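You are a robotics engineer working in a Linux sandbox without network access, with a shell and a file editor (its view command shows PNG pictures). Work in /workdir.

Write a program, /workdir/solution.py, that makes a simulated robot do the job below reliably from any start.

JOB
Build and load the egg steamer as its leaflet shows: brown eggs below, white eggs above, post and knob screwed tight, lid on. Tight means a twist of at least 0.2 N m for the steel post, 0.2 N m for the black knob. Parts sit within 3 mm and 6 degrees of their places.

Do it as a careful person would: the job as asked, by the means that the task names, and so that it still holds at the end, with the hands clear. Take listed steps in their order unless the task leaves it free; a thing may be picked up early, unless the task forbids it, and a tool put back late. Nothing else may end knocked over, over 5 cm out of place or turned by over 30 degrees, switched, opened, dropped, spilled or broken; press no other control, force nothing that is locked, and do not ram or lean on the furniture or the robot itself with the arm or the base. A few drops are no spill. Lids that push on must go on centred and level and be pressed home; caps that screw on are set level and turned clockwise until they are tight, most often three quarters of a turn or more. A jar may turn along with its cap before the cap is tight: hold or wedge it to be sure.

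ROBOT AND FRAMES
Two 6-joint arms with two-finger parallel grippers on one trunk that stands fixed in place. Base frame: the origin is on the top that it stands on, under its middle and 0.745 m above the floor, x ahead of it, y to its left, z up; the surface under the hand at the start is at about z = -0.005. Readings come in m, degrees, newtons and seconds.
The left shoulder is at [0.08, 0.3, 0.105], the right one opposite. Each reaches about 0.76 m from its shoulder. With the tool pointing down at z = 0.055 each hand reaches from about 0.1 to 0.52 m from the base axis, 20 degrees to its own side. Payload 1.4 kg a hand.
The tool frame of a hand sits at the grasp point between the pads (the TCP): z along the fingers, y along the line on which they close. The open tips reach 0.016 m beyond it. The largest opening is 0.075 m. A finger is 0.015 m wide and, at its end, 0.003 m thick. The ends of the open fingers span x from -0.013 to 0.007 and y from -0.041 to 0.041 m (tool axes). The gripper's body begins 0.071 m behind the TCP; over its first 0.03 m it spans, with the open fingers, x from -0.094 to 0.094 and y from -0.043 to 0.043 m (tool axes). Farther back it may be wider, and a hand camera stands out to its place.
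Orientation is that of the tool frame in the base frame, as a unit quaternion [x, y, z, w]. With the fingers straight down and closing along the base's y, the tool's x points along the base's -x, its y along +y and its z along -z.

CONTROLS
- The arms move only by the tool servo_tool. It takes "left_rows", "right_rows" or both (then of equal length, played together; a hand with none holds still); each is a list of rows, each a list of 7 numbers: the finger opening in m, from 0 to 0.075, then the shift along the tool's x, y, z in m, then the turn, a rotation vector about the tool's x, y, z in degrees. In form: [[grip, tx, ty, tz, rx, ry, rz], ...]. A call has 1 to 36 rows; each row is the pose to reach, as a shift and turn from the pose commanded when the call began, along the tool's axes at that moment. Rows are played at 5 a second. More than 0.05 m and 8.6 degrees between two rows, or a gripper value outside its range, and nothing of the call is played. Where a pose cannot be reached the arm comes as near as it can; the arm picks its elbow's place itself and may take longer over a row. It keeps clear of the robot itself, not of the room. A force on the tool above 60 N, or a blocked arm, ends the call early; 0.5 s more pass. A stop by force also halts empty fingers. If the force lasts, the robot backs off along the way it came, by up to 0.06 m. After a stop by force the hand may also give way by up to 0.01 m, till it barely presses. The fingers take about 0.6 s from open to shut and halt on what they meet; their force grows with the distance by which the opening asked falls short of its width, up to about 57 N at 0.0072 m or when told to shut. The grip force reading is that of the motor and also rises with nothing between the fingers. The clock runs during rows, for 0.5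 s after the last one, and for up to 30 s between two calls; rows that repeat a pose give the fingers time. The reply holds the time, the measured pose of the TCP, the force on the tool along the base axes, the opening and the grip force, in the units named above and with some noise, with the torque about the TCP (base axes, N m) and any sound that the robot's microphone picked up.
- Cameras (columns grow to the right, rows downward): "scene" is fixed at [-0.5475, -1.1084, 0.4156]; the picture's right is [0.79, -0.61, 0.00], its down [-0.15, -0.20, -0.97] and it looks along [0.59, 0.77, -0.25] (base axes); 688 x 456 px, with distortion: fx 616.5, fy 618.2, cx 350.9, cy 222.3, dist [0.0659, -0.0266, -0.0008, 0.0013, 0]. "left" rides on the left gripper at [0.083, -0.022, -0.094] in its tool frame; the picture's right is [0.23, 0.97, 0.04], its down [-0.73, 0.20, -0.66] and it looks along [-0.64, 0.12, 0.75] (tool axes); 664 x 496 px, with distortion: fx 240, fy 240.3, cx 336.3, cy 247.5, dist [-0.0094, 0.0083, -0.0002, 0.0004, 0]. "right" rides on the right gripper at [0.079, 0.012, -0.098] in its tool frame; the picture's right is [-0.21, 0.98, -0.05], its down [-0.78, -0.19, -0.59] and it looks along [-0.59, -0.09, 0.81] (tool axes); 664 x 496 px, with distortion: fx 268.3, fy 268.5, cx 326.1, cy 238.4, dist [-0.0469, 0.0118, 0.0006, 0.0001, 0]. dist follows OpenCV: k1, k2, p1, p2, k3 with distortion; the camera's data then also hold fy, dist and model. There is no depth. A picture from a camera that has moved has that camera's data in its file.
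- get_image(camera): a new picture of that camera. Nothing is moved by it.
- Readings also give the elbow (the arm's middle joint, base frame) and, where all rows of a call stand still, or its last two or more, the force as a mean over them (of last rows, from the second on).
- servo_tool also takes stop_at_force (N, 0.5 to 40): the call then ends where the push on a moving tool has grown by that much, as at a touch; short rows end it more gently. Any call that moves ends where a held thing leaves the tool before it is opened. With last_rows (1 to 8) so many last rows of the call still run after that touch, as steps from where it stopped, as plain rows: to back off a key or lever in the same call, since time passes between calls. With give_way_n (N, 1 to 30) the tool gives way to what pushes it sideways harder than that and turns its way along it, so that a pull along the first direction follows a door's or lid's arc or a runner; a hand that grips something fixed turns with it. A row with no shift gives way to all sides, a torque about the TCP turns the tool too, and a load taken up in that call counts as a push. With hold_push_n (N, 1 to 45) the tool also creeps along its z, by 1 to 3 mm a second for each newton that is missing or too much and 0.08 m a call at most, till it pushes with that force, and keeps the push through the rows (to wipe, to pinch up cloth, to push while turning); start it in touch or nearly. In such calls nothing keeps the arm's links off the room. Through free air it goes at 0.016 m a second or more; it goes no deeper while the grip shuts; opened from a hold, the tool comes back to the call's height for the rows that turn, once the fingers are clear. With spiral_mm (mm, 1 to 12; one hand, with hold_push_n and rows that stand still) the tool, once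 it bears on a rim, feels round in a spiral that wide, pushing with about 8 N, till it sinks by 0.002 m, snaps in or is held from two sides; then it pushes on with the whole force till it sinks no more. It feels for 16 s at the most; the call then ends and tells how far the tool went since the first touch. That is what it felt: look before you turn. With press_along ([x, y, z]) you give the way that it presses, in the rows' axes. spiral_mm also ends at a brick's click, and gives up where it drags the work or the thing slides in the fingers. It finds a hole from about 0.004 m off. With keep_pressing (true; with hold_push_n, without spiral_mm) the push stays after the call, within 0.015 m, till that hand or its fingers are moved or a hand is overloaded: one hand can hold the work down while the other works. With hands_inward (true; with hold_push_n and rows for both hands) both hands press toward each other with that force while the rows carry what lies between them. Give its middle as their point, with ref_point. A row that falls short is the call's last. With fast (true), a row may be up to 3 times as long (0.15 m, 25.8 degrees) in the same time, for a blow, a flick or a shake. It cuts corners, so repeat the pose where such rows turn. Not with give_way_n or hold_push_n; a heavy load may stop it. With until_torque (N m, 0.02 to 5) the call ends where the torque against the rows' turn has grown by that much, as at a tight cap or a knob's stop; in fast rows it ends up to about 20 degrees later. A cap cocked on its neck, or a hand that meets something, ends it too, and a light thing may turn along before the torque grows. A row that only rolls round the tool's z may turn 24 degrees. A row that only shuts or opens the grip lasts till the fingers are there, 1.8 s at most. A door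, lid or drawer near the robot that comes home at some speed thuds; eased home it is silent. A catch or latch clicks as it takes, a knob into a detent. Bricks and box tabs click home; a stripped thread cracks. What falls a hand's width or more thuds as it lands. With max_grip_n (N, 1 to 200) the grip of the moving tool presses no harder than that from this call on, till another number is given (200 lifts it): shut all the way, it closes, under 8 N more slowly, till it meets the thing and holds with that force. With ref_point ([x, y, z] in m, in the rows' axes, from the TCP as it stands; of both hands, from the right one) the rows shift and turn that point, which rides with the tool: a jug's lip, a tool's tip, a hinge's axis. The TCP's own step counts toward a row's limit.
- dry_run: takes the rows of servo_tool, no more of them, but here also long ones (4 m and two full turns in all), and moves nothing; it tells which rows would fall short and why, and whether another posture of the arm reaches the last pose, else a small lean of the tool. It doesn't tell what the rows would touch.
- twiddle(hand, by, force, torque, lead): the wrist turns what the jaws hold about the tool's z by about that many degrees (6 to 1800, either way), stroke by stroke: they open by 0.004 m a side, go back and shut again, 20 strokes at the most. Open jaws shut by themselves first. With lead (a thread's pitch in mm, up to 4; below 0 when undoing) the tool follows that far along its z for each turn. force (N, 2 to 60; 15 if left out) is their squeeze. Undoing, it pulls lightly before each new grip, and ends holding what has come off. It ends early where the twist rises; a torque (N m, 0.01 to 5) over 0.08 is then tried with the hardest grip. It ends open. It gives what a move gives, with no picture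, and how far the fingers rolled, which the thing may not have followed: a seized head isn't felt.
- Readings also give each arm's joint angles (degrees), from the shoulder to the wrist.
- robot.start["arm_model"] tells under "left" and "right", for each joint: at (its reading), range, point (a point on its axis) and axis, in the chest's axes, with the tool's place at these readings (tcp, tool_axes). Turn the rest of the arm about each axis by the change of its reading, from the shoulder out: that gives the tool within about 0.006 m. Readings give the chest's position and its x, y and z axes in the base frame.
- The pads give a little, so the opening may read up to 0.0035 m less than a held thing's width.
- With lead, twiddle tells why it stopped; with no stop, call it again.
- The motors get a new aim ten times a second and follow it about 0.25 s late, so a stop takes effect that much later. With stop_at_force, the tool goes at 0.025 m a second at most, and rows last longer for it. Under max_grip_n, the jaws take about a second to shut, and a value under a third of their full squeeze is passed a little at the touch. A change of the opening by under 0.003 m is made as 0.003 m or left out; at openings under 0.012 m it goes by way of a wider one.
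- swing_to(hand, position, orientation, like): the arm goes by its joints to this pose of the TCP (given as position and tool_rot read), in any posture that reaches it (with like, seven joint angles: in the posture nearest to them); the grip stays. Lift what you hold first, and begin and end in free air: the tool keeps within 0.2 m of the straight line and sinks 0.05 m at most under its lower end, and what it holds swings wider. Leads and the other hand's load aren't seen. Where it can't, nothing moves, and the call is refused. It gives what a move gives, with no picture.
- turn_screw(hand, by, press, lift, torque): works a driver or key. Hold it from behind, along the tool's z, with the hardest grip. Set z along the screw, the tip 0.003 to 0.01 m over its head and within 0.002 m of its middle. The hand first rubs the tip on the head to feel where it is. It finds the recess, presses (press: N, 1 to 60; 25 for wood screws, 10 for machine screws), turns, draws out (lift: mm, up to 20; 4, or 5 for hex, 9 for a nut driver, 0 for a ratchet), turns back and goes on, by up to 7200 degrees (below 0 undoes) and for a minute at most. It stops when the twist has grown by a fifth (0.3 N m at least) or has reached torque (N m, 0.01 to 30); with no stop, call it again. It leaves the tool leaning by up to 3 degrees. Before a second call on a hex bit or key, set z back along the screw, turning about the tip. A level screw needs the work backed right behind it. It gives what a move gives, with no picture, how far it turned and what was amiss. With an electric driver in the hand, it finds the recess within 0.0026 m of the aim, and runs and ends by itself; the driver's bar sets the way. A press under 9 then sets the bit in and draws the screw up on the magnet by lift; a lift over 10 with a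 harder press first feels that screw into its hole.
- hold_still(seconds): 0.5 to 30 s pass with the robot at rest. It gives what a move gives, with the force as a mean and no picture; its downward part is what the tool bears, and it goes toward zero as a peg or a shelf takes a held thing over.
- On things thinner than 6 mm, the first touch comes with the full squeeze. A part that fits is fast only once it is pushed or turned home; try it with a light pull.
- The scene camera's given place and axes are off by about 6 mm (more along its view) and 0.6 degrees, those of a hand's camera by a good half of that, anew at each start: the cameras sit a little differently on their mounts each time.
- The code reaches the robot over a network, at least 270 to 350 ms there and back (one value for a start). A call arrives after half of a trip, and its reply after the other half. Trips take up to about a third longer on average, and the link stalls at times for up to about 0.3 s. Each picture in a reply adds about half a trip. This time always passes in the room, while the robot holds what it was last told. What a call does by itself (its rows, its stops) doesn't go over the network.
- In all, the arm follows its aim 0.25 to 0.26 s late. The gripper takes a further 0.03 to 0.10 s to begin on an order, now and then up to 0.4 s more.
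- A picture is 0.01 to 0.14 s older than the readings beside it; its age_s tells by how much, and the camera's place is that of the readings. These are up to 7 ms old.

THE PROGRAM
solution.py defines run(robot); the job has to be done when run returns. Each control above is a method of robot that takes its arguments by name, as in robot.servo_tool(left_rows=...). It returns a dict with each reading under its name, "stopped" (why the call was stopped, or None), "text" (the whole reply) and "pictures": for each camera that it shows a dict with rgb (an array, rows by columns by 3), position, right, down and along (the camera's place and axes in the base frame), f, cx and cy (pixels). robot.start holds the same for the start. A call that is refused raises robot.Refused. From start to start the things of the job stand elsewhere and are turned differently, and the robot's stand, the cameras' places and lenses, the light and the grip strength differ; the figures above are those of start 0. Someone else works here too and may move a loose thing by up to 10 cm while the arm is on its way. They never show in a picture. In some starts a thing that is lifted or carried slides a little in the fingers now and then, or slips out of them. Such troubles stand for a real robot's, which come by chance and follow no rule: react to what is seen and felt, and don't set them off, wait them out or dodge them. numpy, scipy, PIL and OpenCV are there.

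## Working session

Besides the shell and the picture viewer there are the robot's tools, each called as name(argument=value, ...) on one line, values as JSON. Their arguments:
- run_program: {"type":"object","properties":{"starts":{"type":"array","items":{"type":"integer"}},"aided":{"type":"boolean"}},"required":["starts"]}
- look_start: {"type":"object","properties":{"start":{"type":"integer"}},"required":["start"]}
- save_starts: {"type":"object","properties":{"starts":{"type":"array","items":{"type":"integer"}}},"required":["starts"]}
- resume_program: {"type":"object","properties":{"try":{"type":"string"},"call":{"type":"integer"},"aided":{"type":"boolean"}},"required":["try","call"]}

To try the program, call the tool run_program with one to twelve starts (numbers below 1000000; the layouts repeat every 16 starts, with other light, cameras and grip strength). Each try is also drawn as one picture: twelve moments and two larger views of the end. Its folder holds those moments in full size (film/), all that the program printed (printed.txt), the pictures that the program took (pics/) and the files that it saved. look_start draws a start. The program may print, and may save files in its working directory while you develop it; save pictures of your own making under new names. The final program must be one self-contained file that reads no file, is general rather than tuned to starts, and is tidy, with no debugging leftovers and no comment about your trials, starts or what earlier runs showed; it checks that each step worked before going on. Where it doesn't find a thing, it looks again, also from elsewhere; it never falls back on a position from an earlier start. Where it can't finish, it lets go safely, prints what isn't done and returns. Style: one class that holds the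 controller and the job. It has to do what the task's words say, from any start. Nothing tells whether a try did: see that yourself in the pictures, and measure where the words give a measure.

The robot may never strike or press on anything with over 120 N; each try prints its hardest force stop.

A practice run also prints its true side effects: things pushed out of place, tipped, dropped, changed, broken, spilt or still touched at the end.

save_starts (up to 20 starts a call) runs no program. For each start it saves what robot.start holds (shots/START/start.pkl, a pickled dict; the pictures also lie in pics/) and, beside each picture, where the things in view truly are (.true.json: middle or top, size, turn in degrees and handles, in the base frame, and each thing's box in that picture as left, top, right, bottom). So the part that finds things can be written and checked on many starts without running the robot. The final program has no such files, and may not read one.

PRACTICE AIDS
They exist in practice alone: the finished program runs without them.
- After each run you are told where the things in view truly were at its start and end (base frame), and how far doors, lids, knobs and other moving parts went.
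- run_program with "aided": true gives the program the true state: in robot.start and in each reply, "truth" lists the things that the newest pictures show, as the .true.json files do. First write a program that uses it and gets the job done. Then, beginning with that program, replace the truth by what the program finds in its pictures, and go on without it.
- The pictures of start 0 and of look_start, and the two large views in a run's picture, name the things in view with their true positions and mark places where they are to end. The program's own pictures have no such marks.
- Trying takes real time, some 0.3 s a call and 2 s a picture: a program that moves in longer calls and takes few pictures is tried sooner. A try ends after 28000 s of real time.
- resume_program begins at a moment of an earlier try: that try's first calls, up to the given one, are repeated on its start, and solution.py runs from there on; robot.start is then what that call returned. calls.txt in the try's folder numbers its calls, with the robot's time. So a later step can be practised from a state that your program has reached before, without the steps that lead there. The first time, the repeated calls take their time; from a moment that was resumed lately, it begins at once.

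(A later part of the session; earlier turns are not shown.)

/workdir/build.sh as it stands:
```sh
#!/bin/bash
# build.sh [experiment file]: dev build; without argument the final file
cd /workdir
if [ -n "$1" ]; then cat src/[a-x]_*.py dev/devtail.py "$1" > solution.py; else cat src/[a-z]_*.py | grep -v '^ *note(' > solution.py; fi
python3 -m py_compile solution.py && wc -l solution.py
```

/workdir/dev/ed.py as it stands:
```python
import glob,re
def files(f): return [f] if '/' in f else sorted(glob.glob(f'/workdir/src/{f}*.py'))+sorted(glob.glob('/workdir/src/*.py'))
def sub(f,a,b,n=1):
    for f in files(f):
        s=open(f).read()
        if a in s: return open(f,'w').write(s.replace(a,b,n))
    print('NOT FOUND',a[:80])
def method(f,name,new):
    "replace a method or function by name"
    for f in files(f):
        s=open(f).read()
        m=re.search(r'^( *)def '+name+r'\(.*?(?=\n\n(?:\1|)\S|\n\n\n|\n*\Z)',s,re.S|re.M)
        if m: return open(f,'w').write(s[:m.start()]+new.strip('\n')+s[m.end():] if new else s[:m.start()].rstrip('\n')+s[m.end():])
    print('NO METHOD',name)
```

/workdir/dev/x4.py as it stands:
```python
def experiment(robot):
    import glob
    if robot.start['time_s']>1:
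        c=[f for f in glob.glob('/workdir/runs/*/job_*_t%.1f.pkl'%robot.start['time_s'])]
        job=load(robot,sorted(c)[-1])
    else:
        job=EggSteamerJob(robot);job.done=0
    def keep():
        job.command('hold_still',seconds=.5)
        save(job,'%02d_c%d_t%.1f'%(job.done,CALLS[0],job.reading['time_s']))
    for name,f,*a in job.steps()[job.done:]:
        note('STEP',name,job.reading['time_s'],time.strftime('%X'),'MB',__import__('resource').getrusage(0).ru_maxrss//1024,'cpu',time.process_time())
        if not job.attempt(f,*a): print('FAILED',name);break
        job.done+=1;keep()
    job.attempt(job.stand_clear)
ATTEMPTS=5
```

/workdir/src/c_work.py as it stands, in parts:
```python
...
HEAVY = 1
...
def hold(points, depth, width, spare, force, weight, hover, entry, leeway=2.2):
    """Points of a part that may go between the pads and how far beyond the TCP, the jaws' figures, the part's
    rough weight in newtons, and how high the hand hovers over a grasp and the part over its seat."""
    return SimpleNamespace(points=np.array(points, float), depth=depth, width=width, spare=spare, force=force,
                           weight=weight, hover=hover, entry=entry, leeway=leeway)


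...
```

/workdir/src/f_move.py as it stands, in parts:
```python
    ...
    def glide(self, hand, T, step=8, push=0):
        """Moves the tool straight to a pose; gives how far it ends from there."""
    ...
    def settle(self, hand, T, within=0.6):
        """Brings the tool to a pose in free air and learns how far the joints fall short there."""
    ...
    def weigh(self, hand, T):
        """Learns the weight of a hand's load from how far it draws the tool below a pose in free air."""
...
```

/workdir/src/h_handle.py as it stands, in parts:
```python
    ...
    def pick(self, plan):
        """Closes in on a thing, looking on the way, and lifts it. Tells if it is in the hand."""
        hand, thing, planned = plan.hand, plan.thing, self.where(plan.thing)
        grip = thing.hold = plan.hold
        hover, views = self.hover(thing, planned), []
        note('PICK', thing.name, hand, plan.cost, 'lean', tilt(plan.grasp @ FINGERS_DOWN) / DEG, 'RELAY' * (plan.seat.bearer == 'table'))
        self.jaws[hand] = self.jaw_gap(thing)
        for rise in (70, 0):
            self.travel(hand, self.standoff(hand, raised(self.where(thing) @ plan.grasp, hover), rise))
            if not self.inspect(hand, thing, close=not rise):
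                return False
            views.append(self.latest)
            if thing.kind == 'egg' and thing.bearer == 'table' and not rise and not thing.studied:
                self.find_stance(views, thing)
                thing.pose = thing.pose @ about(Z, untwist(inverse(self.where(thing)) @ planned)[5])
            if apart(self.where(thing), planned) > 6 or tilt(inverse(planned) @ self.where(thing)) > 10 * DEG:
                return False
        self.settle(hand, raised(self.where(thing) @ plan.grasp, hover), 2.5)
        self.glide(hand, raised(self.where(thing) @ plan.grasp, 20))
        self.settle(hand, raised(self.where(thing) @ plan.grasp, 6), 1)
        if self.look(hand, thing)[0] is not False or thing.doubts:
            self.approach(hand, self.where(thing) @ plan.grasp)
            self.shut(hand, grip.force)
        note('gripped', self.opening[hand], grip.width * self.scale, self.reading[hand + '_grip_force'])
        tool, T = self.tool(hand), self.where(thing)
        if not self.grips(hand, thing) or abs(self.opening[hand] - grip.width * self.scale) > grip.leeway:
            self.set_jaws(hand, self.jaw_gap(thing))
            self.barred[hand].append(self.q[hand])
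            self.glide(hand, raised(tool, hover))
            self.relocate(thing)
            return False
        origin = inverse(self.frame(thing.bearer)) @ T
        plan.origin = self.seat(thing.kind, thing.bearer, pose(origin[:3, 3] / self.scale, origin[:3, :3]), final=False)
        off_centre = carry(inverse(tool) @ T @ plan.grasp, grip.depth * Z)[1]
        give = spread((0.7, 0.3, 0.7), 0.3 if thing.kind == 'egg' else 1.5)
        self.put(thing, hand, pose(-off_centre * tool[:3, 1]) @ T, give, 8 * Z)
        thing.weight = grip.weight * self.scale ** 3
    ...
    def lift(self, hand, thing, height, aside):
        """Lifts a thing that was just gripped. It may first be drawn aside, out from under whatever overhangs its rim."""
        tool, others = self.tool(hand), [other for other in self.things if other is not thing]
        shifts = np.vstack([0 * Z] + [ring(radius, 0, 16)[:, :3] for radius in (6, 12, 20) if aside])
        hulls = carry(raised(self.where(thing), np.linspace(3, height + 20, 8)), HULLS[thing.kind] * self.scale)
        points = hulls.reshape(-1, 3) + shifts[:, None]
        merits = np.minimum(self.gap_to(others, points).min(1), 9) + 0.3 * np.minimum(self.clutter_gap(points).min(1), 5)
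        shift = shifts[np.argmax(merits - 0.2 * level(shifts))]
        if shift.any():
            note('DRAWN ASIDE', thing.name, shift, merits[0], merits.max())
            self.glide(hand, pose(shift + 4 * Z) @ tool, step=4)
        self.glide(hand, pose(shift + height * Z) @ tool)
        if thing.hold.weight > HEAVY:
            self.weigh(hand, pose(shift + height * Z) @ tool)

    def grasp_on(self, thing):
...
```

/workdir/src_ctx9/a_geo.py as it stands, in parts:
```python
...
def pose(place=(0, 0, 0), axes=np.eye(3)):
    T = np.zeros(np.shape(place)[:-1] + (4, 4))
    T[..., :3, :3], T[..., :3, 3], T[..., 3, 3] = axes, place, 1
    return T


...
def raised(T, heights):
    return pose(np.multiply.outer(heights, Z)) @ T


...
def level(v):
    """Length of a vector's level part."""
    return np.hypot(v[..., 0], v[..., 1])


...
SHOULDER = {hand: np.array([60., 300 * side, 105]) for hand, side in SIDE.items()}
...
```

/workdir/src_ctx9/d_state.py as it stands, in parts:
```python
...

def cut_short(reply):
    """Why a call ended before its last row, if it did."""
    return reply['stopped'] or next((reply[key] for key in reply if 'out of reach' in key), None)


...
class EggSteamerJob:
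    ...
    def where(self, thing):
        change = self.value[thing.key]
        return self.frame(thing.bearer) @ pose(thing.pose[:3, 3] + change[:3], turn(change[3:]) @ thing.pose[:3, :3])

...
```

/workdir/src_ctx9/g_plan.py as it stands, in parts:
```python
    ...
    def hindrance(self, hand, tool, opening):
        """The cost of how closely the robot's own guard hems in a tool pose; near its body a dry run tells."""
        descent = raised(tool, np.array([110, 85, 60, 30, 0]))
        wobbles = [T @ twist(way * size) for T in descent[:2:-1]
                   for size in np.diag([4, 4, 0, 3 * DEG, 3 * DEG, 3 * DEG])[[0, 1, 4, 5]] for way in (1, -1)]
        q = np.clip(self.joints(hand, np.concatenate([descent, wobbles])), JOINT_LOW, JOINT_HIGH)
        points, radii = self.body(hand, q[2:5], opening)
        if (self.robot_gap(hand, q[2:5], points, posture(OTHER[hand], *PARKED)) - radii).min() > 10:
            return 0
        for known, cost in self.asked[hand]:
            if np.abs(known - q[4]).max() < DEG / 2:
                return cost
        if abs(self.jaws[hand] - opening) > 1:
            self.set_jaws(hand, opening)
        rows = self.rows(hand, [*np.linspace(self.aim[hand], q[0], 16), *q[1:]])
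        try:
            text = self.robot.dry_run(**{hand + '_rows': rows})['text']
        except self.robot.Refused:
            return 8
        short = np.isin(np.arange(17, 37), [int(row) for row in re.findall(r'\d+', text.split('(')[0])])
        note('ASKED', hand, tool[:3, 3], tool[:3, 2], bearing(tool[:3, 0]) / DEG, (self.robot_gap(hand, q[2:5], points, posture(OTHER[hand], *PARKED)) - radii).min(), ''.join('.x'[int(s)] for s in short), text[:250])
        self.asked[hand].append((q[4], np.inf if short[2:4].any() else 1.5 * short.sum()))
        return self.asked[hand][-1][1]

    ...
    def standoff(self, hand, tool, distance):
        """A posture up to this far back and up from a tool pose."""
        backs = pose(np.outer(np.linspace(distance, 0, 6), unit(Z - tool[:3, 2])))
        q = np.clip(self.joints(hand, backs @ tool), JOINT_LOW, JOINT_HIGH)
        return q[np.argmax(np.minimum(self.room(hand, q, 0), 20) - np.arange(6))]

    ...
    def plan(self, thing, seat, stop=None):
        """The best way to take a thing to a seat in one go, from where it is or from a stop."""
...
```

```bash
cd /workdir && awk '$1>=677 && $1<=745' runs/051_start403/notes.txt | grep -v "EGGS\| sight" | cut -c1-330 | head -50; cat dev/off.py
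```

```text
677 SAVED 16_c677_t1757.6
677 STEP a white egg 1757.60 10:45:55 MB 333 cpu 180.25
677 path 0 1373.37 True True
678 path 0 613.18 True True
680 path 0 473.47 True True
682 path 0 688.75 True True
684 white egg 0.60[ 137 -268]L
684 white egg 0.75[ 137 -268]L
684 path 0 170.06 True True
686 path 0 555.54 True True
688 path 0 305.54 True True
690 rethink white egg [ 0.32 -0.58  0.32  0.38 -0.32  0.29  0.24  0.63  0.42  0.32  0.63  0.56  0.45  0.25  0.3  -0.46  0.28  0.28  0.51  0.28  0.35  0.47  0.38  0.41  0.46]
692 EXTRA dry_run {'right hand would fall short': "row 17, 18, 19, 20, 21, 22, 23, 24, 25, 26, 27, 28, 29, 30, 31, 32, 33, 34, 35, 36 (row 17: the arm would meet the robot's body; short by 0.01 m and 2.0 degrees; no clear posture reaches the last pose from here; it does with the tool turned by [-8.0, 12.0, 4.0] degrees about the
692 ASKED right [ 143.15 -269.81   23.27] [-0.39  0.01 -0.92] 120.65 -16.30 xxxxxxxxxxxxxxxxxxxx right hand would fall short: row 17, 18, 19, 20, 21, 22, 23, 24, 25, 26, 27, 28, 29, 30, 31, 32, 33, 34, 35, 36 (row 17: the arm would meet the robot's body; short by 0.01 m and 2.0 degrees; no clear posture reaches the last pose fro
693 EXTRA dry_run {'right hand would fall short': "row 17, 18, 19, 20, 21, 22, 23, 24, 25, 26, 27, 28, 29, 30, 31, 32, 33, 34, 35, 36 (row 17: the arm would meet the robot's body; short by 0.008 m and 2.0 degrees; no clear posture reaches the last pose from here; it does with the tool turned by [-8.0, 12.0, 4.0] degrees about th
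693 ASKED right [ 143.44 -269.58   23.13] [-0.45 -0.03 -0.89] 124.35 -16.60 xxxxxxxxxxxxxxxxxxxx right hand would fall short: row 17, 18, 19, 20, 21, 22, 23, 24, 25, 26, 27, 28, 29, 30, 31, 32, 33, 34, 35, 36 (row 17: the arm would meet the robot's body; short by 0.008 m and 2.0 degrees; no clear posture reaches the last pose fr
694 EXTRA dry_run {'right hand would fall short': "row 17, 18, 19, 20, 21, 22, 29, 30, 32, 33, 34, 35, 36 (row 17: the arm would meet the robot's body; short by 0.004 m and 1.0 degrees; no clear posture reaches the last pose from here; it does with the tool turned by [-9.0, 11.0, 4.0] degrees about the base axes)"}
694 ASKED right [ 143.71 -269.33   22.97] [-0.51 -0.08 -0.86] 127.97 -16.68 xxxxxx......xx.xxxxx right hand would fall short: row 17, 18, 19, 20, 21, 22, 29, 30, 32, 33, 34, 35, 36 (row 17: the arm would meet the robot's body; short by 0.004 m and 1.0 degrees; no clear posture reaches the last pose from here; it does with the to
695 EXTRA dry_run {'right hand would fall short': "row 17, 18, 19, 20, 21, 22, 23, 24, 25, 26, 27, 28, 29, 30, 31, 32, 33, 34, 35, 36 (row 17: the arm would meet the robot's body; short by 0.008 m and 2.0 degrees; no clear posture reaches the last pose from here; it does with the tool turned by [-9.0, 12.0, 2.0] degrees about th
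695 ASKED right [ 143.04 -269.03   23.26] [-0.37 -0.14 -0.92] 127.50 -17.45 xxxxxxxxxxxxxxxxxxxx right hand would fall short: row 17, 18, 19, 20, 21, 22, 23, 24, 25, 26, 27, 28, 29, 30, 31, 32, 33, 34, 35, 36 (row 17: the arm would meet the robot's body; short by 0.008 m and 2.0 degrees; no clear posture reaches the last pose fr
696 EXTRA dry_run {'right hand would fall short': "row 17, 18, 19, 20, 21, 22, 23, 24, 25, 26, 27, 28, 29, 30, 31, 32, 33, 34, 35, 36 (row 17: the arm would meet the robot's body; short by 0.004 m and 1.0 degrees; no clear posture reaches the last pose from here; it does with the tool turned by [-10.0, 11.0, 3.0] degrees about t
696 ASKED right [ 143.27 -268.81   23.12] [-0.42 -0.19 -0.89] 131.61 -17.12 xxxxxxxxxxxxxxxxxxxx right hand would fall short: row 17, 18, 19, 20, 21, 22, 23, 24, 25, 26, 27, 28, 29, 30, 31, 32, 33, 34, 35, 36 (row 17: the arm would meet the robot's body; short by 0.004 m and 1.0 degrees; no clear posture reaches the last pose fr
697 EXTRA dry_run {'right hand would fall short': "row 17, 18, 19, 20, 21, 22, 23, 24, 25, 26, 27, 28, 29, 30, 31, 32, 33, 34, 35, 36 (row 17: the arm would meet the robot's body; short by 0.007 m and 1.0 degrees; no clear posture reaches the last pose from here; it does with the tool turned by [-20.0, 23.0, 0.0] degrees about t
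697 ASKED right [ 142.6  -268.48   23.3 ] [-0.28 -0.25 -0.92] 130.56 -18.07 xxxxxxxxxxxxxxxxxxxx right hand would fall short: row 17, 18, 19, 20, 21, 22, 23, 24, 25, 26, 27, 28, 29, 30, 31, 32, 33, 34, 35, 36 (row 17: the arm would meet the robot's body; short by 0.007 m and 1.0 degrees; no clear posture reaches the last pose fr
698 EXTRA dry_run {'right hand would fall short': "row 17, 18, 19, 20, 21, 22, 23, 24, 25, 26, 27, 28, 29, 30, 31, 32, 33, 34, 35, 36 (row 17: the arm would meet the robot's body; short by 0.005 m and 1.0 degrees; no clear posture reaches the last pose from here; it does with the tool turned by [-11.0, 10.0, 1.0] degrees about t
698 ASKED right [ 142.8  -268.3    23.18] [-0.32 -0.29 -0.9 ] 135.10 -17.09 xxxxxxxxxxxxxxxxxxxx right hand would fall short: row 17, 18, 19, 20, 21, 22, 23, 24, 25, 26, 27, 28, 29, 30, 31, 32, 33, 34, 35, 36 (row 17: the arm would meet the robot's body; short by 0.005 m and 1.0 degrees; no clear posture reaches the last pose fr
699 EXTRA dry_run {'right hand would fall short': "row 17, 18, 19, 20, 21, 22, 23, 24, 25, 26, 27, 28, 29, 30, 31, 32, 33, 34, 35, 36 (row 17: the arm would meet the robot's body; short by 0.012 m and 2.0 degrees; no clear posture reaches the last pose from here; it does with the tool turned by [-17.0, 25.0, 3.0] degrees about t
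699 ASKED right [ 142.78 -269.23   23.39] [-0.32 -0.1  -0.94] 123.31 -17.64 xxxxxxxxxxxxxxxxxxxx right hand would fall short: row 17, 18, 19, 20, 21, 22, 23, 24, 25, 26, 27, 28, 29, 30, 31, 32, 33, 34, 35, 36 (row 17: the arm would meet the robot's body; short by 0.012 m and 2.0 degrees; no clear posture reaches the last pose fr
700 EXTRA dry_run {'right hand would fall short': "row 18, 19, 20, 21, 22, 23, 24, 25, 26, 27, 28, 29, 30, 31, 32, 33, 34, 35, 36 (row 18: the arm would meet the robot's body; short by 0.025 m and 4.0 degrees; no clear posture reaches the last pose from here; it does with the tool turned by [-11.0, 10.0, -1.0] degrees about the 
700 ASKED right [ 142.22 -267.77   23.15] [-0.21 -0.4  -0.89] 139.01 -16.87 .xxxxxxxxxxxxxxxxxxx right hand would fall short: row 18, 19, 20, 21, 22, 23, 24, 25, 26, 27, 28, 29, 30, 31, 32, 33, 34, 35, 36 (row 18: the arm would meet the robot's body; short by 0.025 m and 4.0 degrees; no clear posture reaches the last pose from h
701 EXTRA dry_run {'right hand would fall short': "row 17, 18, 19, 20, 21, 22, 23, 24, 25, 26, 27, 28, 29, 30, 31, 32, 33, 34, 35, 36 (row 17: the arm would meet the robot's body; short by 0.008 m and 2.0 degrees; no clear posture reaches the last pose from here; it does with the tool turned by [-9.0, 12.0, 2.0] degrees about th
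701 ASKED right [ 145.16 -271.78   22.84] [-0.37 -0.14 -0.92] 127.50 -16.21 xxxxxxxxxxxxxxxxxxxx right hand would fall short: row 17, 18, 19, 20, 21, 22, 23, 24, 25, 26, 27, 28, 29, 30, 31, 32, 33, 34, 35, 36 (row 17: the arm would meet the robot's body; short by 0.008 m and 2.0 degrees; no clear posture reaches the last pose fr
702 EXTRA dry_run {'right hand would fall short': "row 17, 18, 19, 20, 21, 22, 23, 24, 25, 26, 27, 28, 29, 30, 31, 32, 33, 34, 35, 36 (row 17: the arm would meet the robot's body; short by 0.012 m and 2.0 degrees; no clear posture reaches the last pose from here; it does with the tool turned by [-17.0, 25.0, 3.0] degrees about t
702 ASKED right [ 144.7  -272.14   23.06] [-0.32 -0.1  -0.94] 123.31 -16.86 xxxxxxxxxxxxxxxxxxxx right hand would fall short: row 17, 18, 19, 20, 21, 22, 23, 24, 25, 26, 27, 28, 29, 30, 31, 32, 33, 34, 35, 36 (row 17: the arm would meet the robot's body; short by 0.012 m and 2.0 degrees; no clear posture reaches the last pose fr
703 EXTRA dry_run {'right hand would fall short': "row 18, 19, 20, 21, 22, 23, 24, 25, 26, 27, 28, 29, 30, 31, 32, 33, 34, 35, 36 (row 18: the arm would meet the robot's body; short by 0.023 m and 4.0 degrees; no clear posture reaches the last pose from here; it does with the tool turned by [-11.0, 10.0, -1.0] degrees about the 
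703 ASKED right [ 144.85 -270.05   23.55] [-0.21 -0.4  -0.89] 139.01 -14.86 .xxxxxxxxxxxxxxxxxxx right hand would fall short: row 18, 19, 20, 21, 22, 23, 24, 25, 26, 27, 28, 29, 30, 31, 32, 33, 34, 35, 36 (row 18: the arm would meet the robot's body; short by 0.023 m and 4.0 degrees; no clear posture reaches the last pose from h
704 EXTRA dry_run {'right hand would fall short': "row 17, 18, 19, 20, 21, 22, 23, 24, 25, 26, 27, 28, 29, 30, 31, 32, 33, 34, 35, 36 (row 17: the arm would meet the robot's body; short by 0.007 m and 1.0 degrees; no clear posture reaches the last pose from here; it does with the tool turned by [-10.0, 11.0, 0.0] degrees about t
704 ASKED right [ 144.88 -271.14   23.33] [-0.28 -0.25 -0.92] 130.56 -16.66 xxxxxxxxxxxxxxxxxxxx right hand would fall short: row 17, 18, 19, 20, 21, 22, 23, 24, 25, 26, 27, 28, 29, 30, 31, 32, 33, 34, 35, 36 (row 17: the arm would meet the robot's body; short by 0.007 m and 1.0 degrees; no clear posture reaches the last pose fr
705 EXTRA dry_run {'right hand would fall short': "row 18, 19, 20, 21, 22, 23, 24, 25, 26, 27, 28, 29, 30, 31, 32, 33, 34, 35, 36 (row 18: the arm would meet the robot's body; short by 0.02 m and 4.0 degrees; no clear posture reaches the last pose from here; it does with the tool turned by [-4.0, 26.0, -14.0] degrees about the b
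705 ASKED right [ 141.62 -267.28   23.01] [-0.09 -0.49 -0.87] 143.05 -16.49 .xxxxxxxxxxxxxxxxxxx right hand would fall short: row 18, 19, 20, 21, 22, 23, 24, 25, 26, 27, 28, 29, 30, 31, 32, 33, 34, 35, 36 (row 18: the arm would meet the robot's body; short by 0.02 m and 4.0 degrees; no clear posture reaches the last pose from he
706 EXTRA dry_run {'right hand would fall short': "row 17, 18, 19, 20, 21, 22, 23, 24, 25, 26, 27, 28, 29, 30, 31, 32, 33, 34, 35, 36 (row 17: the arm would meet the robot's body; short by 0.01 m and 2.0 degrees; no clear posture reaches the last pose from here; it does with the tool turned by [-18.0, 24.0, -1.0] degrees about t
706 ASKED right [ 144.44 -271.49   23.54] [-0.24 -0.22 -0.95] 125.90 -17.87 xxxxxxxxxxxxxxxxxxxx right hand would fall short: row 17, 18, 19, 20, 21, 22, 23, 24, 25, 26, 27, 28, 29, 30, 31, 32, 33, 34, 35, 36 (row 17: the arm would meet the robot's body; short by 0.01 m and 2.0 degrees; no clear posture reaches the last pose fro
707 EXTRA dry_run {'right hand would fall short': "row 17, 18, 19, 20, 21, 22, 23, 24, 25, 26, 27, 28, 29, 30, 31, 32, 33, 34, 35, 36 (row 17: the arm would meet the robot's body; short by 0.004 m and 1.0 degrees; no clear posture reaches the last pose from here; it does with the tool turned by [0.0, 28.0, -11.0] degrees about t
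707 ASKED right [ 142.08 -267.91   23.24] [-0.18 -0.37 -0.91] 134.01 -18.43 xxxxxxxxxxxxxxxxxxxx right hand would fall short: row 17, 18, 19, 20, 21, 22, 23, 24, 25, 26, 27, 28, 29, 30, 31, 32, 33, 34, 35, 36 (row 17: the arm would meet the robot's body; short by 0.004 m and 1.0 degrees; no clear posture reaches the last pose fr
708 EXTRA dry_run {'right hand would fall short': "row 17, 18, 19, 20, 21, 22, 23, 24, 25, 26, 27, 28, 29, 30, 31, 32, 33, 34, 35, 36 (row 17: the arm would meet the robot's body; short by 0.003 m and 1.0 degrees; no clear posture reaches the last pose from here; it does with the tool turned by [-11.0, 10.0, 1.0] degrees about t
708 ASKED right [ 145.28 -270.77   23.08] [-0.32 -0.29 -0.9 ] 135.10 -15.23 xxxxxxxxxxxxxxxxxxxx right hand would fall short: row 17, 18, 19, 20, 21, 22, 23, 24, 25, 26, 27, 28, 29, 30, 31, 32, 33, 34, 35, 36 (row 17: the arm would meet the robot's body; short by 0.003 m and 1.0 degrees; no clear posture reaches the last pose fr
709 EXTRA dry_run {'right hand would fall short': "row 18, 19, 20, 21, 22, 23, 24, 25, 26, 27, 28, 29, 30, 31, 32, 33, 34, 35, 36 (row 18: the arm would meet the robot's body; short by 0.025 m and 4.0 degrees; no clear posture reaches the last pose from here; it does with the tool turned by [0.0, 28.0, -11.0] degrees about the b
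709 ASKED right [ 144.48 -270.39   23.77] [-0.18 -0.37 -0.91] 134.01 -16.85 .xxxxxxxxxxxxxxxxxxx right hand would fall short: row 18, 19, 20, 21, 22, 23, 24, 25, 26, 27, 28, 29, 30, 31, 32, 33, 34, 35, 36 (row 18: the arm would meet the robot's body; short by 0.025 m and 4.0 degrees; no clear posture reaches the last pose from h
710 EXTRA dry_run {'right hand would fall short': "row 18, 19, 20, 21, 22, 23, 24, 25, 26, 27, 28, 29, 30, 31, 32, 33, 34, 35, 36 (row 18: the arm would meet the robot's body; short by 0.018 m and 3.0 degrees; no clear posture reaches the last pose from here; it does with the tool turned by [-4.0, 26.0, -14.0] degrees about the 
710 ASKED right [ 144.33 -269.32   23.89] [-0.09 -0.49 -0.87] 143.05 -14.38 .xxxxxxxxxxxxxxxxxxx right hand would fall short: row 18, 19, 20, 21, 22, 23, 24, 25, 26, 27, 28, 29, 30, 31, 32, 33, 34, 35, 36 (row 18: the arm would meet the robot's body; short by 0.018 m and 3.0 degrees; no clear posture reaches the last pose from h
"offline harness"
import pickle,glob,sys,time,os
for f in sorted(glob.glob('/workdir/src/[a-c]_*.py')): exec(open(f).read())
exec(''.join(open(f).read() for f in sorted(glob.glob('/workdir/src/[d-x]_*.py'))))
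if not hasattr(EggSteamerJob,'start_motion'): EggSteamerJob.start_motion=lambda s:None
np.set_printoptions(precision=2,suppress=True,linewidth=200)
def show(ims,cols=2,fn='/workdir/dev/m.png',sc=1):
    h=max(i.shape[0] for i in ims);w=max(i.shape[1] for i in ims);W=np.zeros((h*((len(ims)+cols-1)//cols),w*cols,3),np.uint8)
    for i,im in enumerate(ims): W[i//cols*h:i//cols*h+im.shape[0],i%cols*w:i%cols*w+im.shape[1]]=im
    cv2.imwrite(fn,cv2.resize(W[...,::-1],None,fx=sc,fy=sc,interpolation=cv2.INTER_AREA))
KIND={'steamer base':'base','egg rack':'rack','glass collar':'collar','glass lid':'lid','brown egg':'egg','white egg':'egg','black knob':'knob','steel post':'post'}
RUNS=sorted([f.split('/')[-2] for f in glob.glob('/workdir/runs/00[789]_*/log.pkl')],key=lambda r:int(r.split('start')[1]))
def replay(run):
    st,log=pickle.load(open(f'/workdir/runs/{run}/log.pkl','rb'))
    rb=SimpleNamespace(start=st);job=EggSteamerJob(rb);V=[];truth={}
    def gen():
        for n,k,r,cmd in log:
            if 'left_position' in r: job.take_reading(r)
            for c in r['pictures']:
                rb.get_image=lambda camera:r
                v=job.view(c);v.truth=r.get('truth') or [];yield v
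    return job,gen()
def alltruth(V):
    T=[]
    for v in V[::-1]:
        for o in v.truth:
            if o['name'] in KIND and not any(p['name']==o['name'] and np.hypot(*np.subtract(p['centre'],o['centre'])[:2])<.02 for p in T): T.append(o)
    return T
def overlay(job,v,k=1,things=None,gamma=.8):
    im=cv2.resize((255*(np.asarray(v.picture['rgb'])/255)**gamma).astype(np.uint8),None,fx=k,fy=k,interpolation=cv2.INTER_CUBIC)
    cs=cv2.findContours(cv2.resize(v.free.astype(np.uint8),None,fx=k,fy=k),cv2.RETR_LIST,cv2.CHAIN_APPROX_NONE)[0];cv2.drawContours(im,cs,-1,(0,90,255),1)
    for t in job.things if things is None else things:
        M=inverse(job.camera(v))@job.where(t);L=job.visible_lines(v,t)(M,job.scale)
        for p in project(v,carry(M,L[:,:3]*job.scale)): cv2.circle(im,tuple((((p+.5)*k-.5)*16).astype(int)),14,(0,255,0),-1,cv2.LINE_AA,4)
    return im if v.camera=='scene' else np.ascontiguousarray(im[::-1,::-1])
VERB=[1]
def note(*a):
    if VERB[0]: print(*['%.2f'%x if isinstance(x,(float,np.floating)) else x for x in a])
def prep(run):
    job,V=replay(run);V=list(V);T=alltruth(V);job.S=[v for v in V if v.camera=='scene'];V=[v for v in V if v.camera!='scene']
    for h in SIDE:
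        for w in(75,0): job.sight_fingers([v for v in V if v.camera==h and abs(v.opening-w)<1])
    for v in V: v.free=gripper_mask(v,job.lens_mount(v.camera),v.opening)
    return job,V,T
def cached(s):
    job=EggSteamerJob.__new__(EggSteamerJob);job.__dict__=pickle.load(open(f'/workdir/dev/cache/{s}.pkl','rb'));job.set_clutter(job.clutter)
    for h in SIDE: job.q[h]=posture(h,*PARKED);job.aim[h]=job.q[h]
    return job
import json
from PIL import Image
def at(run,call):
    "job state just before the picture of this call is used, and the view"
    d,c,sway,truth=pickle.load(open(f'/workdir/runs/{run}/st/%03d.pkl'%call,'rb'))
    j=EggSteamerJob.__new__(EggSteamerJob);j.__dict__=d
    F=sorted(glob.glob(f'/workdir/runs/{run}/pics/*.png'),key=lambda f:int(f.split('/')[-1].split('_')[0]));C=calls(run)
    f=F[C.index(call)-len(C)];assert c in f
    P=json.load(open(f[:-3]+'json'));P['rgb']=np.array(Image.open(f).convert('RGB'));v=make_view(c,P)
    v.q,v.sway,v.opening=j.q[c],sway,j.opening[c];v.free=gripper_mask(v,j.lens_mount(c),v.opening);v.truth=truth;v.call=call
    return j,v
def calls(run): return sorted(int(f.split('/')[-1][:-4]) for f in glob.glob(f'/workdir/runs/{run}/st/*.pkl'))
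def why(job,hand,tool,thing,opening=40,lift=22):
    q=job.joints(hand,raised(tool,np.array([0,1.])*lift));p,r=job.body(hand,q,opening);o=[t for t in job.things if t is not thing]
    j=np.minimum(q-JOINT_LOW,JOINT_HIGH-q).min(0).argmin();g=job.robot_gap(hand,q,p,posture(OTHER[hand],*PARKED))-r
    return 'lee %.0f(j%d) things %.0f robot %.0f(b%d) clut %.0f table %.0f'%(leeway(q).min(),j+1,(job.gap_to(o,p)-r).min(),g.min(),g.min(0).argmin()-len(r),(job.clutter_gap(p)-r).min(),(p[...,2]-job.table-r).min()),leeway(q).min()
def tour_views(run,j):
    n=lambda f:int(f.split('/')[-1].split('_')[0]);V=[]
    for f in [f for f in sorted(glob.glob(f'/workdir/runs/{run}/pics/*.png'),key=n) if n(f)>0 and 'scene' not in f][:18]:
        c='left' if 'left' in f else 'right';P=json.load(open(f[:-3]+'json'));P['rgb']=np.array(Image.open(f).convert('RGB'));v=make_view(c,P)
        v.q=joints_for(c,v.given@inverse(j.mount[c]));v.opening=SURVEY[len(V)%9][-1];v.free=gripper_mask(v,j.lens_mount(c),v.opening);V.append(v)
    return V
def jobfile(f):
    j=EggSteamerJob.__new__(EggSteamerJob);j.__dict__=pickle.load(open(f,'rb'));return j
```

```bash
cd /workdir; grep "MOVED" runs/051_start403/notes.txt | head -20; grep "white egg" runs/051_start403/notes.txt | grep -v "sight" | head -8 | cut -c1-200; grep ASKED runs/051_start403/notes.txt | cut -c1-100 | awk '{print $3}' | sort | uniq -c;  grep ASKED runs/051_start403/notes.txt | cut -c1-100 | grep -v "xxxxxxxxxxxxxxxxxxx" | head -40; ls runs/051_start403/pics | tail -40 | head -20; cat src/a_geo.py | sed -n 60,130p
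```

```text
132 MOVED egg rack [0.25, -0.307, 0.001] [-13. -49.   0.] 0
192 MOVED steel post [0.216, -0.393, 0.003] [ 3. -2.  0.] 92
41 white egg 1.03[279  87]
41 white egg 0.98[195 147]
41 white egg 0.48[ 141 -267]
41 white egg 0.41[ 432 -531]
41 white egg 0.70[282  84]L
41 white egg 0.79[282  84]L
41 white egg 0.45[195 150]L
41 white egg 0.60[ 141 -267]L
     15 left
    173 right
169 ASKED right [ 262.59 -464.99   13.02] [-0.04  0.05 -1.  ] 127.44 9.92 .................... every
694 ASKED right [ 143.71 -269.33   22.97] [-0.51 -0.08 -0.86] 127.97 -16.68 xxxxxx......xx.xxxxx rig
717 ASKED right [ 143.88 -271.24   22.61] [-0.54  0.3  -0.79] 112.99 -13.08 xxxxx.......xxxxxxxx rig
719 ASKED right [ 144.24 -270.96   22.44] [-0.61  0.24 -0.75] 115.19 -14.02 .xx.........x..x.... rig
722 ASKED right [ 145.04 -273.98   20.78] [-0.54  0.3  -0.79] 112.99 -12.78 xxxxx.......xx.x.xxx rig
723 ASKED right [ 145.5  -273.63   20.56] [-0.61  0.24 -0.75] 115.19 -13.46 xxx................. rig
726 ASKED right [ 143.88 -270.28   22.85] [-0.54  0.11 -0.83] 120.09 -15.38 xxxx........xx.xxxxx rig
727 ASKED right [ 144.19 -269.99   22.67] [-0.6   0.05 -0.8 ] 123.03 -15.72 .xx.........x..x.... rig
732 ASKED right [ 145.49 -273.05   21.45] [-0.54  0.11 -0.83] 120.09 -14.58 xxxxxx......x..x.xxx rig
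779 ASKED right [ 143.56 -271.5    22.6 ] [-0.53  0.31 -0.79] 110.69 -12.98 xxxxxx......xxxxxxxx rig
781 ASKED right [ 143.93 -271.23   22.42] [-0.6   0.25 -0.76] 112.86 -13.90 xxx.........x..x.xx. rig
783 ASKED right [ 144.62 -274.31   20.82] [-0.53  0.31 -0.79] 110.69 -12.85 xxxxxx......xxxxxxxx rig
785 ASKED right [ 145.09 -273.98   20.59] [-0.6   0.25 -0.76] 112.86 -13.58 xxx.........x..x.... rig
788 ASKED right [ 143.6  -270.53   22.82] [-0.53  0.11 -0.84] 117.77 -15.41 xxxxxx......xxxxxxxx rig
789 ASKED right [ 143.91 -270.26   22.63] [-0.6   0.06 -0.8 ] 120.68 -15.97 .xx.........x..x..x. rig
794 ASKED right [ 145.11 -273.39   21.48] [-0.53  0.11 -0.84] 117.77 -14.85 xxxxxx......xx.x.xxx rig
830 ASKED right [ 143.56 -271.5    22.6 ] [-0.53  0.31 -0.79] 110.69 -12.98 xxxxxx......xxxxxxxx rig
832 ASKED right [ 143.93 -271.23   22.42] [-0.6   0.25 -0.76] 112.86 -13.90 xxx.........x..x.xx. rig
834 ASKED right [ 144.62 -274.31   20.82] [-0.53  0.31 -0.79] 110.69 -12.85 xxxxxx......xxxxxxxx rig
836 ASKED right [ 145.09 -273.98   20.59] [-0.6   0.25 -0.76] 112.86 -13.58 xxx.........x..x.... rig
839 ASKED right [ 143.6  -270.53   22.82] [-0.53  0.11 -0.84] 117.77 -15.41 xxxxxx......xxxxxxxx rig
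840 ASKED right [ 143.91 -270.26   22.63] [-0.6   0.06 -0.8 ] 120.68 -15.97 .xx.........x..x.x.. rig
845 ASKED right [ 145.11 -273.39   21.48] [-0.53  0.11 -0.84] 117.77 -14.85 xxxxxx......xx.x.xxx rig
895 ASKED right [ 144.02 -270.91   22.54] [-0.53  0.33 -0.78] 111.28 -12.22 xxxxxx......xxxxxxxx rig
898 ASKED right [ 144.39 -270.63   22.37] [-0.61  0.27 -0.75] 113.51 -13.18 .xx.........x..x.... rig
900 ASKED right [ 145.09 -273.65   20.65] [-0.53  0.33 -0.78] 111.28 -12.06 xxx.........xx.xxxxx rig
902 ASKED right [ 145.56 -273.31   20.44] [-0.61  0.27 -0.75] 113.51 -12.78 xxx................. rig
904 ASKED right [ 144.06 -269.95   22.79] [-0.54  0.14 -0.83] 118.39 -14.62 xxxxxx......xxxxxxxx rig
905 ASKED right [ 144.37 -269.67   22.61] [-0.6   0.08 -0.79] 121.37 -15.20 .xx.........x..x.... rig
911 ASKED right [ 145.57 -272.75   21.34] [-0.54  0.14 -0.83] 118.39 -14.00 xxx.........x..x.xxx rig
955 ASKED right [ 143.44 -271.43   22.09] [-0.52  0.27 -0.81] 109.94 -13.16 xxxxxx.x....xxxxxxxx rig
957 ASKED right [ 143.82 -271.18   21.91] [-0.59  0.22 -0.77] 112.05 -13.90 .xx.........x..x.xxx rig
959 ASKED right [ 144.49 -274.33   20.44] [-0.52  0.27 -0.81] 109.94 -12.97 xxxxxx......xxxxxxxx rig
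962 ASKED right [ 143.49 -270.46   22.27] [-0.53  0.08 -0.85] 117.00 -15.50 xxxxxx.x....xxxxxxxx rig
802_right.json
802_right.png
804_right.json
804_right.png
809_right.json
809_right.png
811_right.json
811_right.png
815_left.json
815_left.png
858_left.json
858_left.png
860_left.json
860_left.png
864_right.json
864_right.png
909_right.json
909_right.png
913_left.json
913_left.png
    return np.r_[T[:3, 3], Rotation.from_matrix(T[:3, :3]).as_rotvec()]


def carry(T, points):
    return points @ np.swapaxes(T[..., :3, :3], -1, -2) + (T[..., None, :3, 3] if points.ndim > 1 else T[..., :3, 3])


def bearing(v):
    return np.arctan2(v[..., 1], v[..., 0])


def level(v):
    """Length of a vector's level part."""
    return np.hypot(v[..., 0], v[..., 1])


def wrap(angle, period=2 * np.pi):
    return (angle + period / 2) % period - period / 2


def tilt(T):
    return np.arccos(np.clip(T[2, 2], -1, 1))


def apart(A, B):
    return level(A[:3, 3] - B[:3, 3])


SHOULDER = {hand: np.array([60., 300 * side, 105]) for hand, side in SIDE.items()}
LINKS = SHOULDER_LINK, UPPER_ARM, FOREARM, WRIST_LINK = 20, 264, 252.2, 74
ELBOW_BEND = 13.77 * DEG
WRIST_TO_TOOL = np.array([44, 0, 166.3])
JOINT_LOW = np.array([-147.8, -87.8, 20, -87.8, -87.8, -117.8]) * DEG
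JOINT_HIGH = np.array([147.8, 117.8, 175, 87.8, 87.8, 117.8]) * DEG
FINGERS_DOWN = pose(axes=np.diag([-1., 1, -1]))


def arm_points(hand, q):
    """Shoulder, elbow and the two wrist joints."""
    slopes = np.cumsum(q[..., :4] * [0, 1, 1, 1], -1) + [np.pi / 2, 0, -ELBOW_BEND, 0]
    out, up = np.cumsum(LINKS * np.sin(slopes), -1), np.cumsum(LINKS * np.cos(slopes), -1)
    return SHOULDER[hand] + np.stack([out * np.cos(q[..., :1]), out * np.sin(q[..., :1]), up], -1)


def tool_at(hand, q):
    wrist = about(Z, q[..., 0]) @ about(Y, q[..., 1:4].sum(-1)) @ about(X, q[..., 4]) @ about(Z, q[..., 5])
    return pose(arm_points(hand, q)[..., 3, :] + carry(wrist, WRIST_TO_TOOL), wrist[..., :3, :3])


def joints_for(hand, T):
    """Elbow-up joint angles for a tool pose; beyond the reach the elbow comes out straight."""
    wrist = carry(T, -WRIST_TO_TOOL) - SHOULDER[hand]
    M = about(Z, -bearing(wrist)) @ T
    slope = np.arctan2(M[..., 0, 2], M[..., 2, 2]) % (2 * np.pi)
    out, up = level(wrist) - SHOULDER_LINK - WRIST_LINK * np.sin(slope), wrist[..., 2] - WRIST_LINK * np.cos(slope)
    bend = np.arccos(np.clip((out ** 2 + up ** 2 - UPPER_ARM ** 2 - FOREARM ** 2) / (2 * UPPER_ARM * FOREARM), -1, 1))
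    lift = np.arctan2(out, up) - np.arctan2(FOREARM * np.sin(bend), UPPER_ARM + FOREARM * np.cos(bend))
    return np.stack([bearing(wrist), lift, bend + ELBOW_BEND, slope - lift - bend - ELBOW_BEND,
                     -np.arcsin(np.clip(M[..., 1, 2], -1, 1)), np.arctan2(M[..., 1, 0], M[..., 1, 1])], -1)


def leeway(q):
    """Degrees left to the nearest joint limit."""
    return np.minimum(q - JOINT_LOW, JOINT_HIGH - q).min(-1) / DEG


def posture(hand, inward, reach, height, yaw, lean):
    """Joint angles from polar figures about the shoulder, with the angles in degrees."""
    way, place = -SIDE[hand] * DEG, np.stack([reach, 0 * reach, height], -1)
    return joints_for(hand, pose(SHOULDER[hand] * [1, 1, 0]) @ about(Z, inward * way) @ pose(place)
                      @ about(Z, yaw * way) @ about(Y, -lean * DEG) @ FINGERS_DOWN)
```

View /workdir/runs/051_start403/film.png

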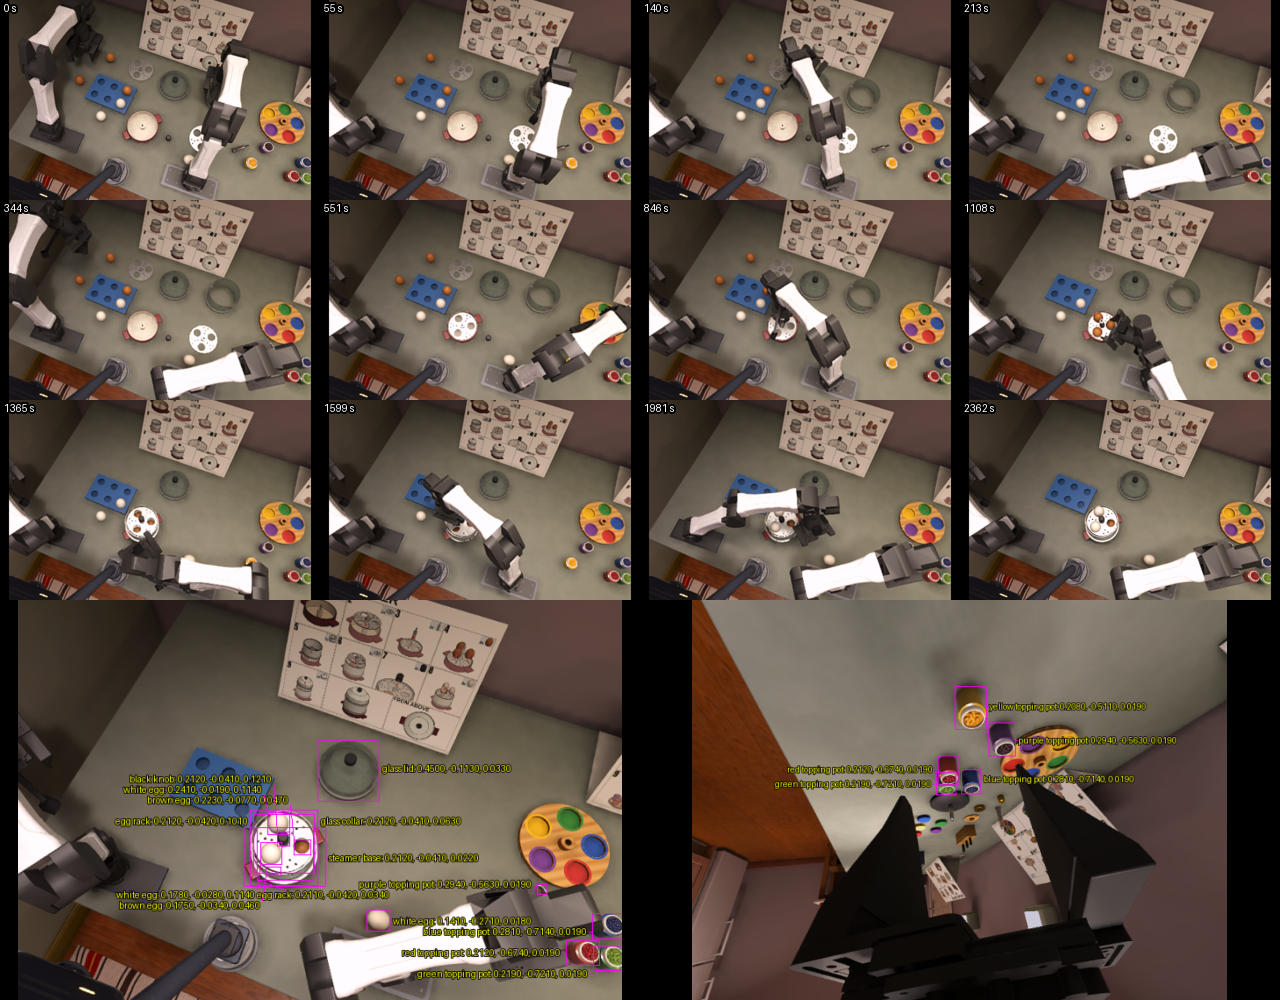

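```bash
cd /workdir && PYTHONPATH=dev python3 - <<'E'
from ed import *
sub('d','''def cut_short(reply):''','''def over(grasp, height):
    """A tool pose raised by this much. At the foot of an arm, whose shoulder overhangs it, it is also drawn back."""
    near = min(level(grasp[:3, 3] - top) for top in SHOULDER.values()) < 115
    return pose(np.multiply.outer(height, Z - 0.7 * near * grasp[:3, 2] * [1, 1, 0])) @ grasp


def cut_short(reply):''')
sub('g',"descent = raised(tool, np.array([110, 85, 60, 30, 0]))","descent = over(tool, np.array([110, 85, 60, 30, 0]))")
sub('h',"self.standoff(hand, raised(self.where(thing) @ plan.grasp, hover), rise)","self.standoff(hand, over(self.where(thing) @ plan.grasp, hover), rise)")
sub('h',"self.settle(hand, raised(self.where(thing) @ plan.grasp, hover), 2.5)","self.settle(hand, over(self.where(thing) @ plan.grasp, hover), 2.5)")
sub('h',"self.glide(hand, raised(self.where(thing) @ plan.grasp, 20))","self.glide(hand, over(self.where(thing) @ plan.grasp, 20))")
sub('h',"self.settle(hand, raised(self.where(thing) @ plan.grasp, 6), 1)","self.settle(hand, over(self.where(thing) @ plan.grasp, 6), 1)")
sub('h',"self.glide(hand, raised(tool, hover))","self.glide(hand, over(tool, hover))")
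sub('h','''        self.glide(hand, pose(shift + height * Z) @ tool)
        if thing.hold.weight > HEAVY:
            self.weigh(hand, pose(shift + height * Z) @ tool)
''','''        goal = pose(shift) @ over(tool, height)
        self.glide(hand, goal)
        if thing.hold.weight > HEAVY:
            self.weigh(hand, goal)
''')
E
./build.sh dev/x4.py
```

```text
2237 solution.py
```

resume_program(try="051_start403", call=677, aided=true)

```text
start 403: the program ran to its end; ended at 2351 s after 234 calls; force stops 0; side effects: none; picture: runs/053_start403/film.png
truly, at the start (base frame, m): steamer base middle [0.212, -0.042, 0.022], turned -42.0 degrees; egg rack middle [0.25, -0.307, 0.001], turned -88.0 degrees; glass collar middle [0.459, -0.336, 0.032], turned 69.0 degrees; egg rack middle [0.484, 0.066, 0.001], turned 16.0 degrees; glass lid middle [0.45, -0.113, 0.033], turned -178.0 degrees; brown egg middle [0.325, 0.311, 0.021], turned 76.0 degrees; brown egg middle [0.485, 0.223, 0.021], turned -109.0 degrees; brown egg middle [0.345, 0.081, 0.027], turned 18.0 degrees; white egg middle [0.141, -0.271, 0.018], turned -177.0 degrees; white egg middle [0.196, 0.147, 0.021], turned 179.0 degrees; white egg middle [0.278, 0.086, 0.027], turned 158.0 degrees; steel post middle [0.263, -0.467, 0.003], turned -53.0 degrees; black knob middle [0.203, -0.163, 0.006], turned 110.0 degrees; egg holder middle [0.316, 0.151, 0.002], turned -94.0 degrees; purple topping pot middle [0.294, -0.563, 0.019], turned 125.0 degrees; yellow topping pot middle [0.208, -0.511, 0.019], turned 35.0 degrees
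truly, at the end (base frame, m): steamer base middle [0.212, -0.041, 0.022], turned -42.0 degrees; egg rack middle [0.211, -0.042, 0.034], turned 18.0 degrees; glass collar middle [0.212, -0.041, 0.063], turned 129.0 degrees; egg rack middle [0.212, -0.042, 0.101], turned 8.0 degrees; glass lid middle [0.212, -0.04, 0.134], turned -140.0 degrees; brown egg middle [0.236, -0.015, 0.047], turned 31.0 degrees; brown egg middle [0.175, -0.034, 0.046], turned -12.0 degrees; brown egg middle [0.223, -0.077, 0.047], turned 16.0 degrees; white egg middle [0.217, -0.078, 0.114], turned 111.0 degrees; white egg middle [0.178, -0.028, 0.114], turned -141.0 degrees; white egg middle [0.241, -0.019, 0.114], turned 133.0 degrees; black knob middle [0.212, -0.041, 0.121], turned -60.0 degrees; yellow topping pot middle [0.208, -0.511, 0.019], turned 35.0 degrees; purple topping pot middle [0.294, -0.563, 0.019], turned 125.0 degrees; red topping pot middle [0.212, -0.674, 0.019], turned 58.0 degrees; green topping pot middle [0.219, -0.721, 0.019], turned 87.0 degrees
```

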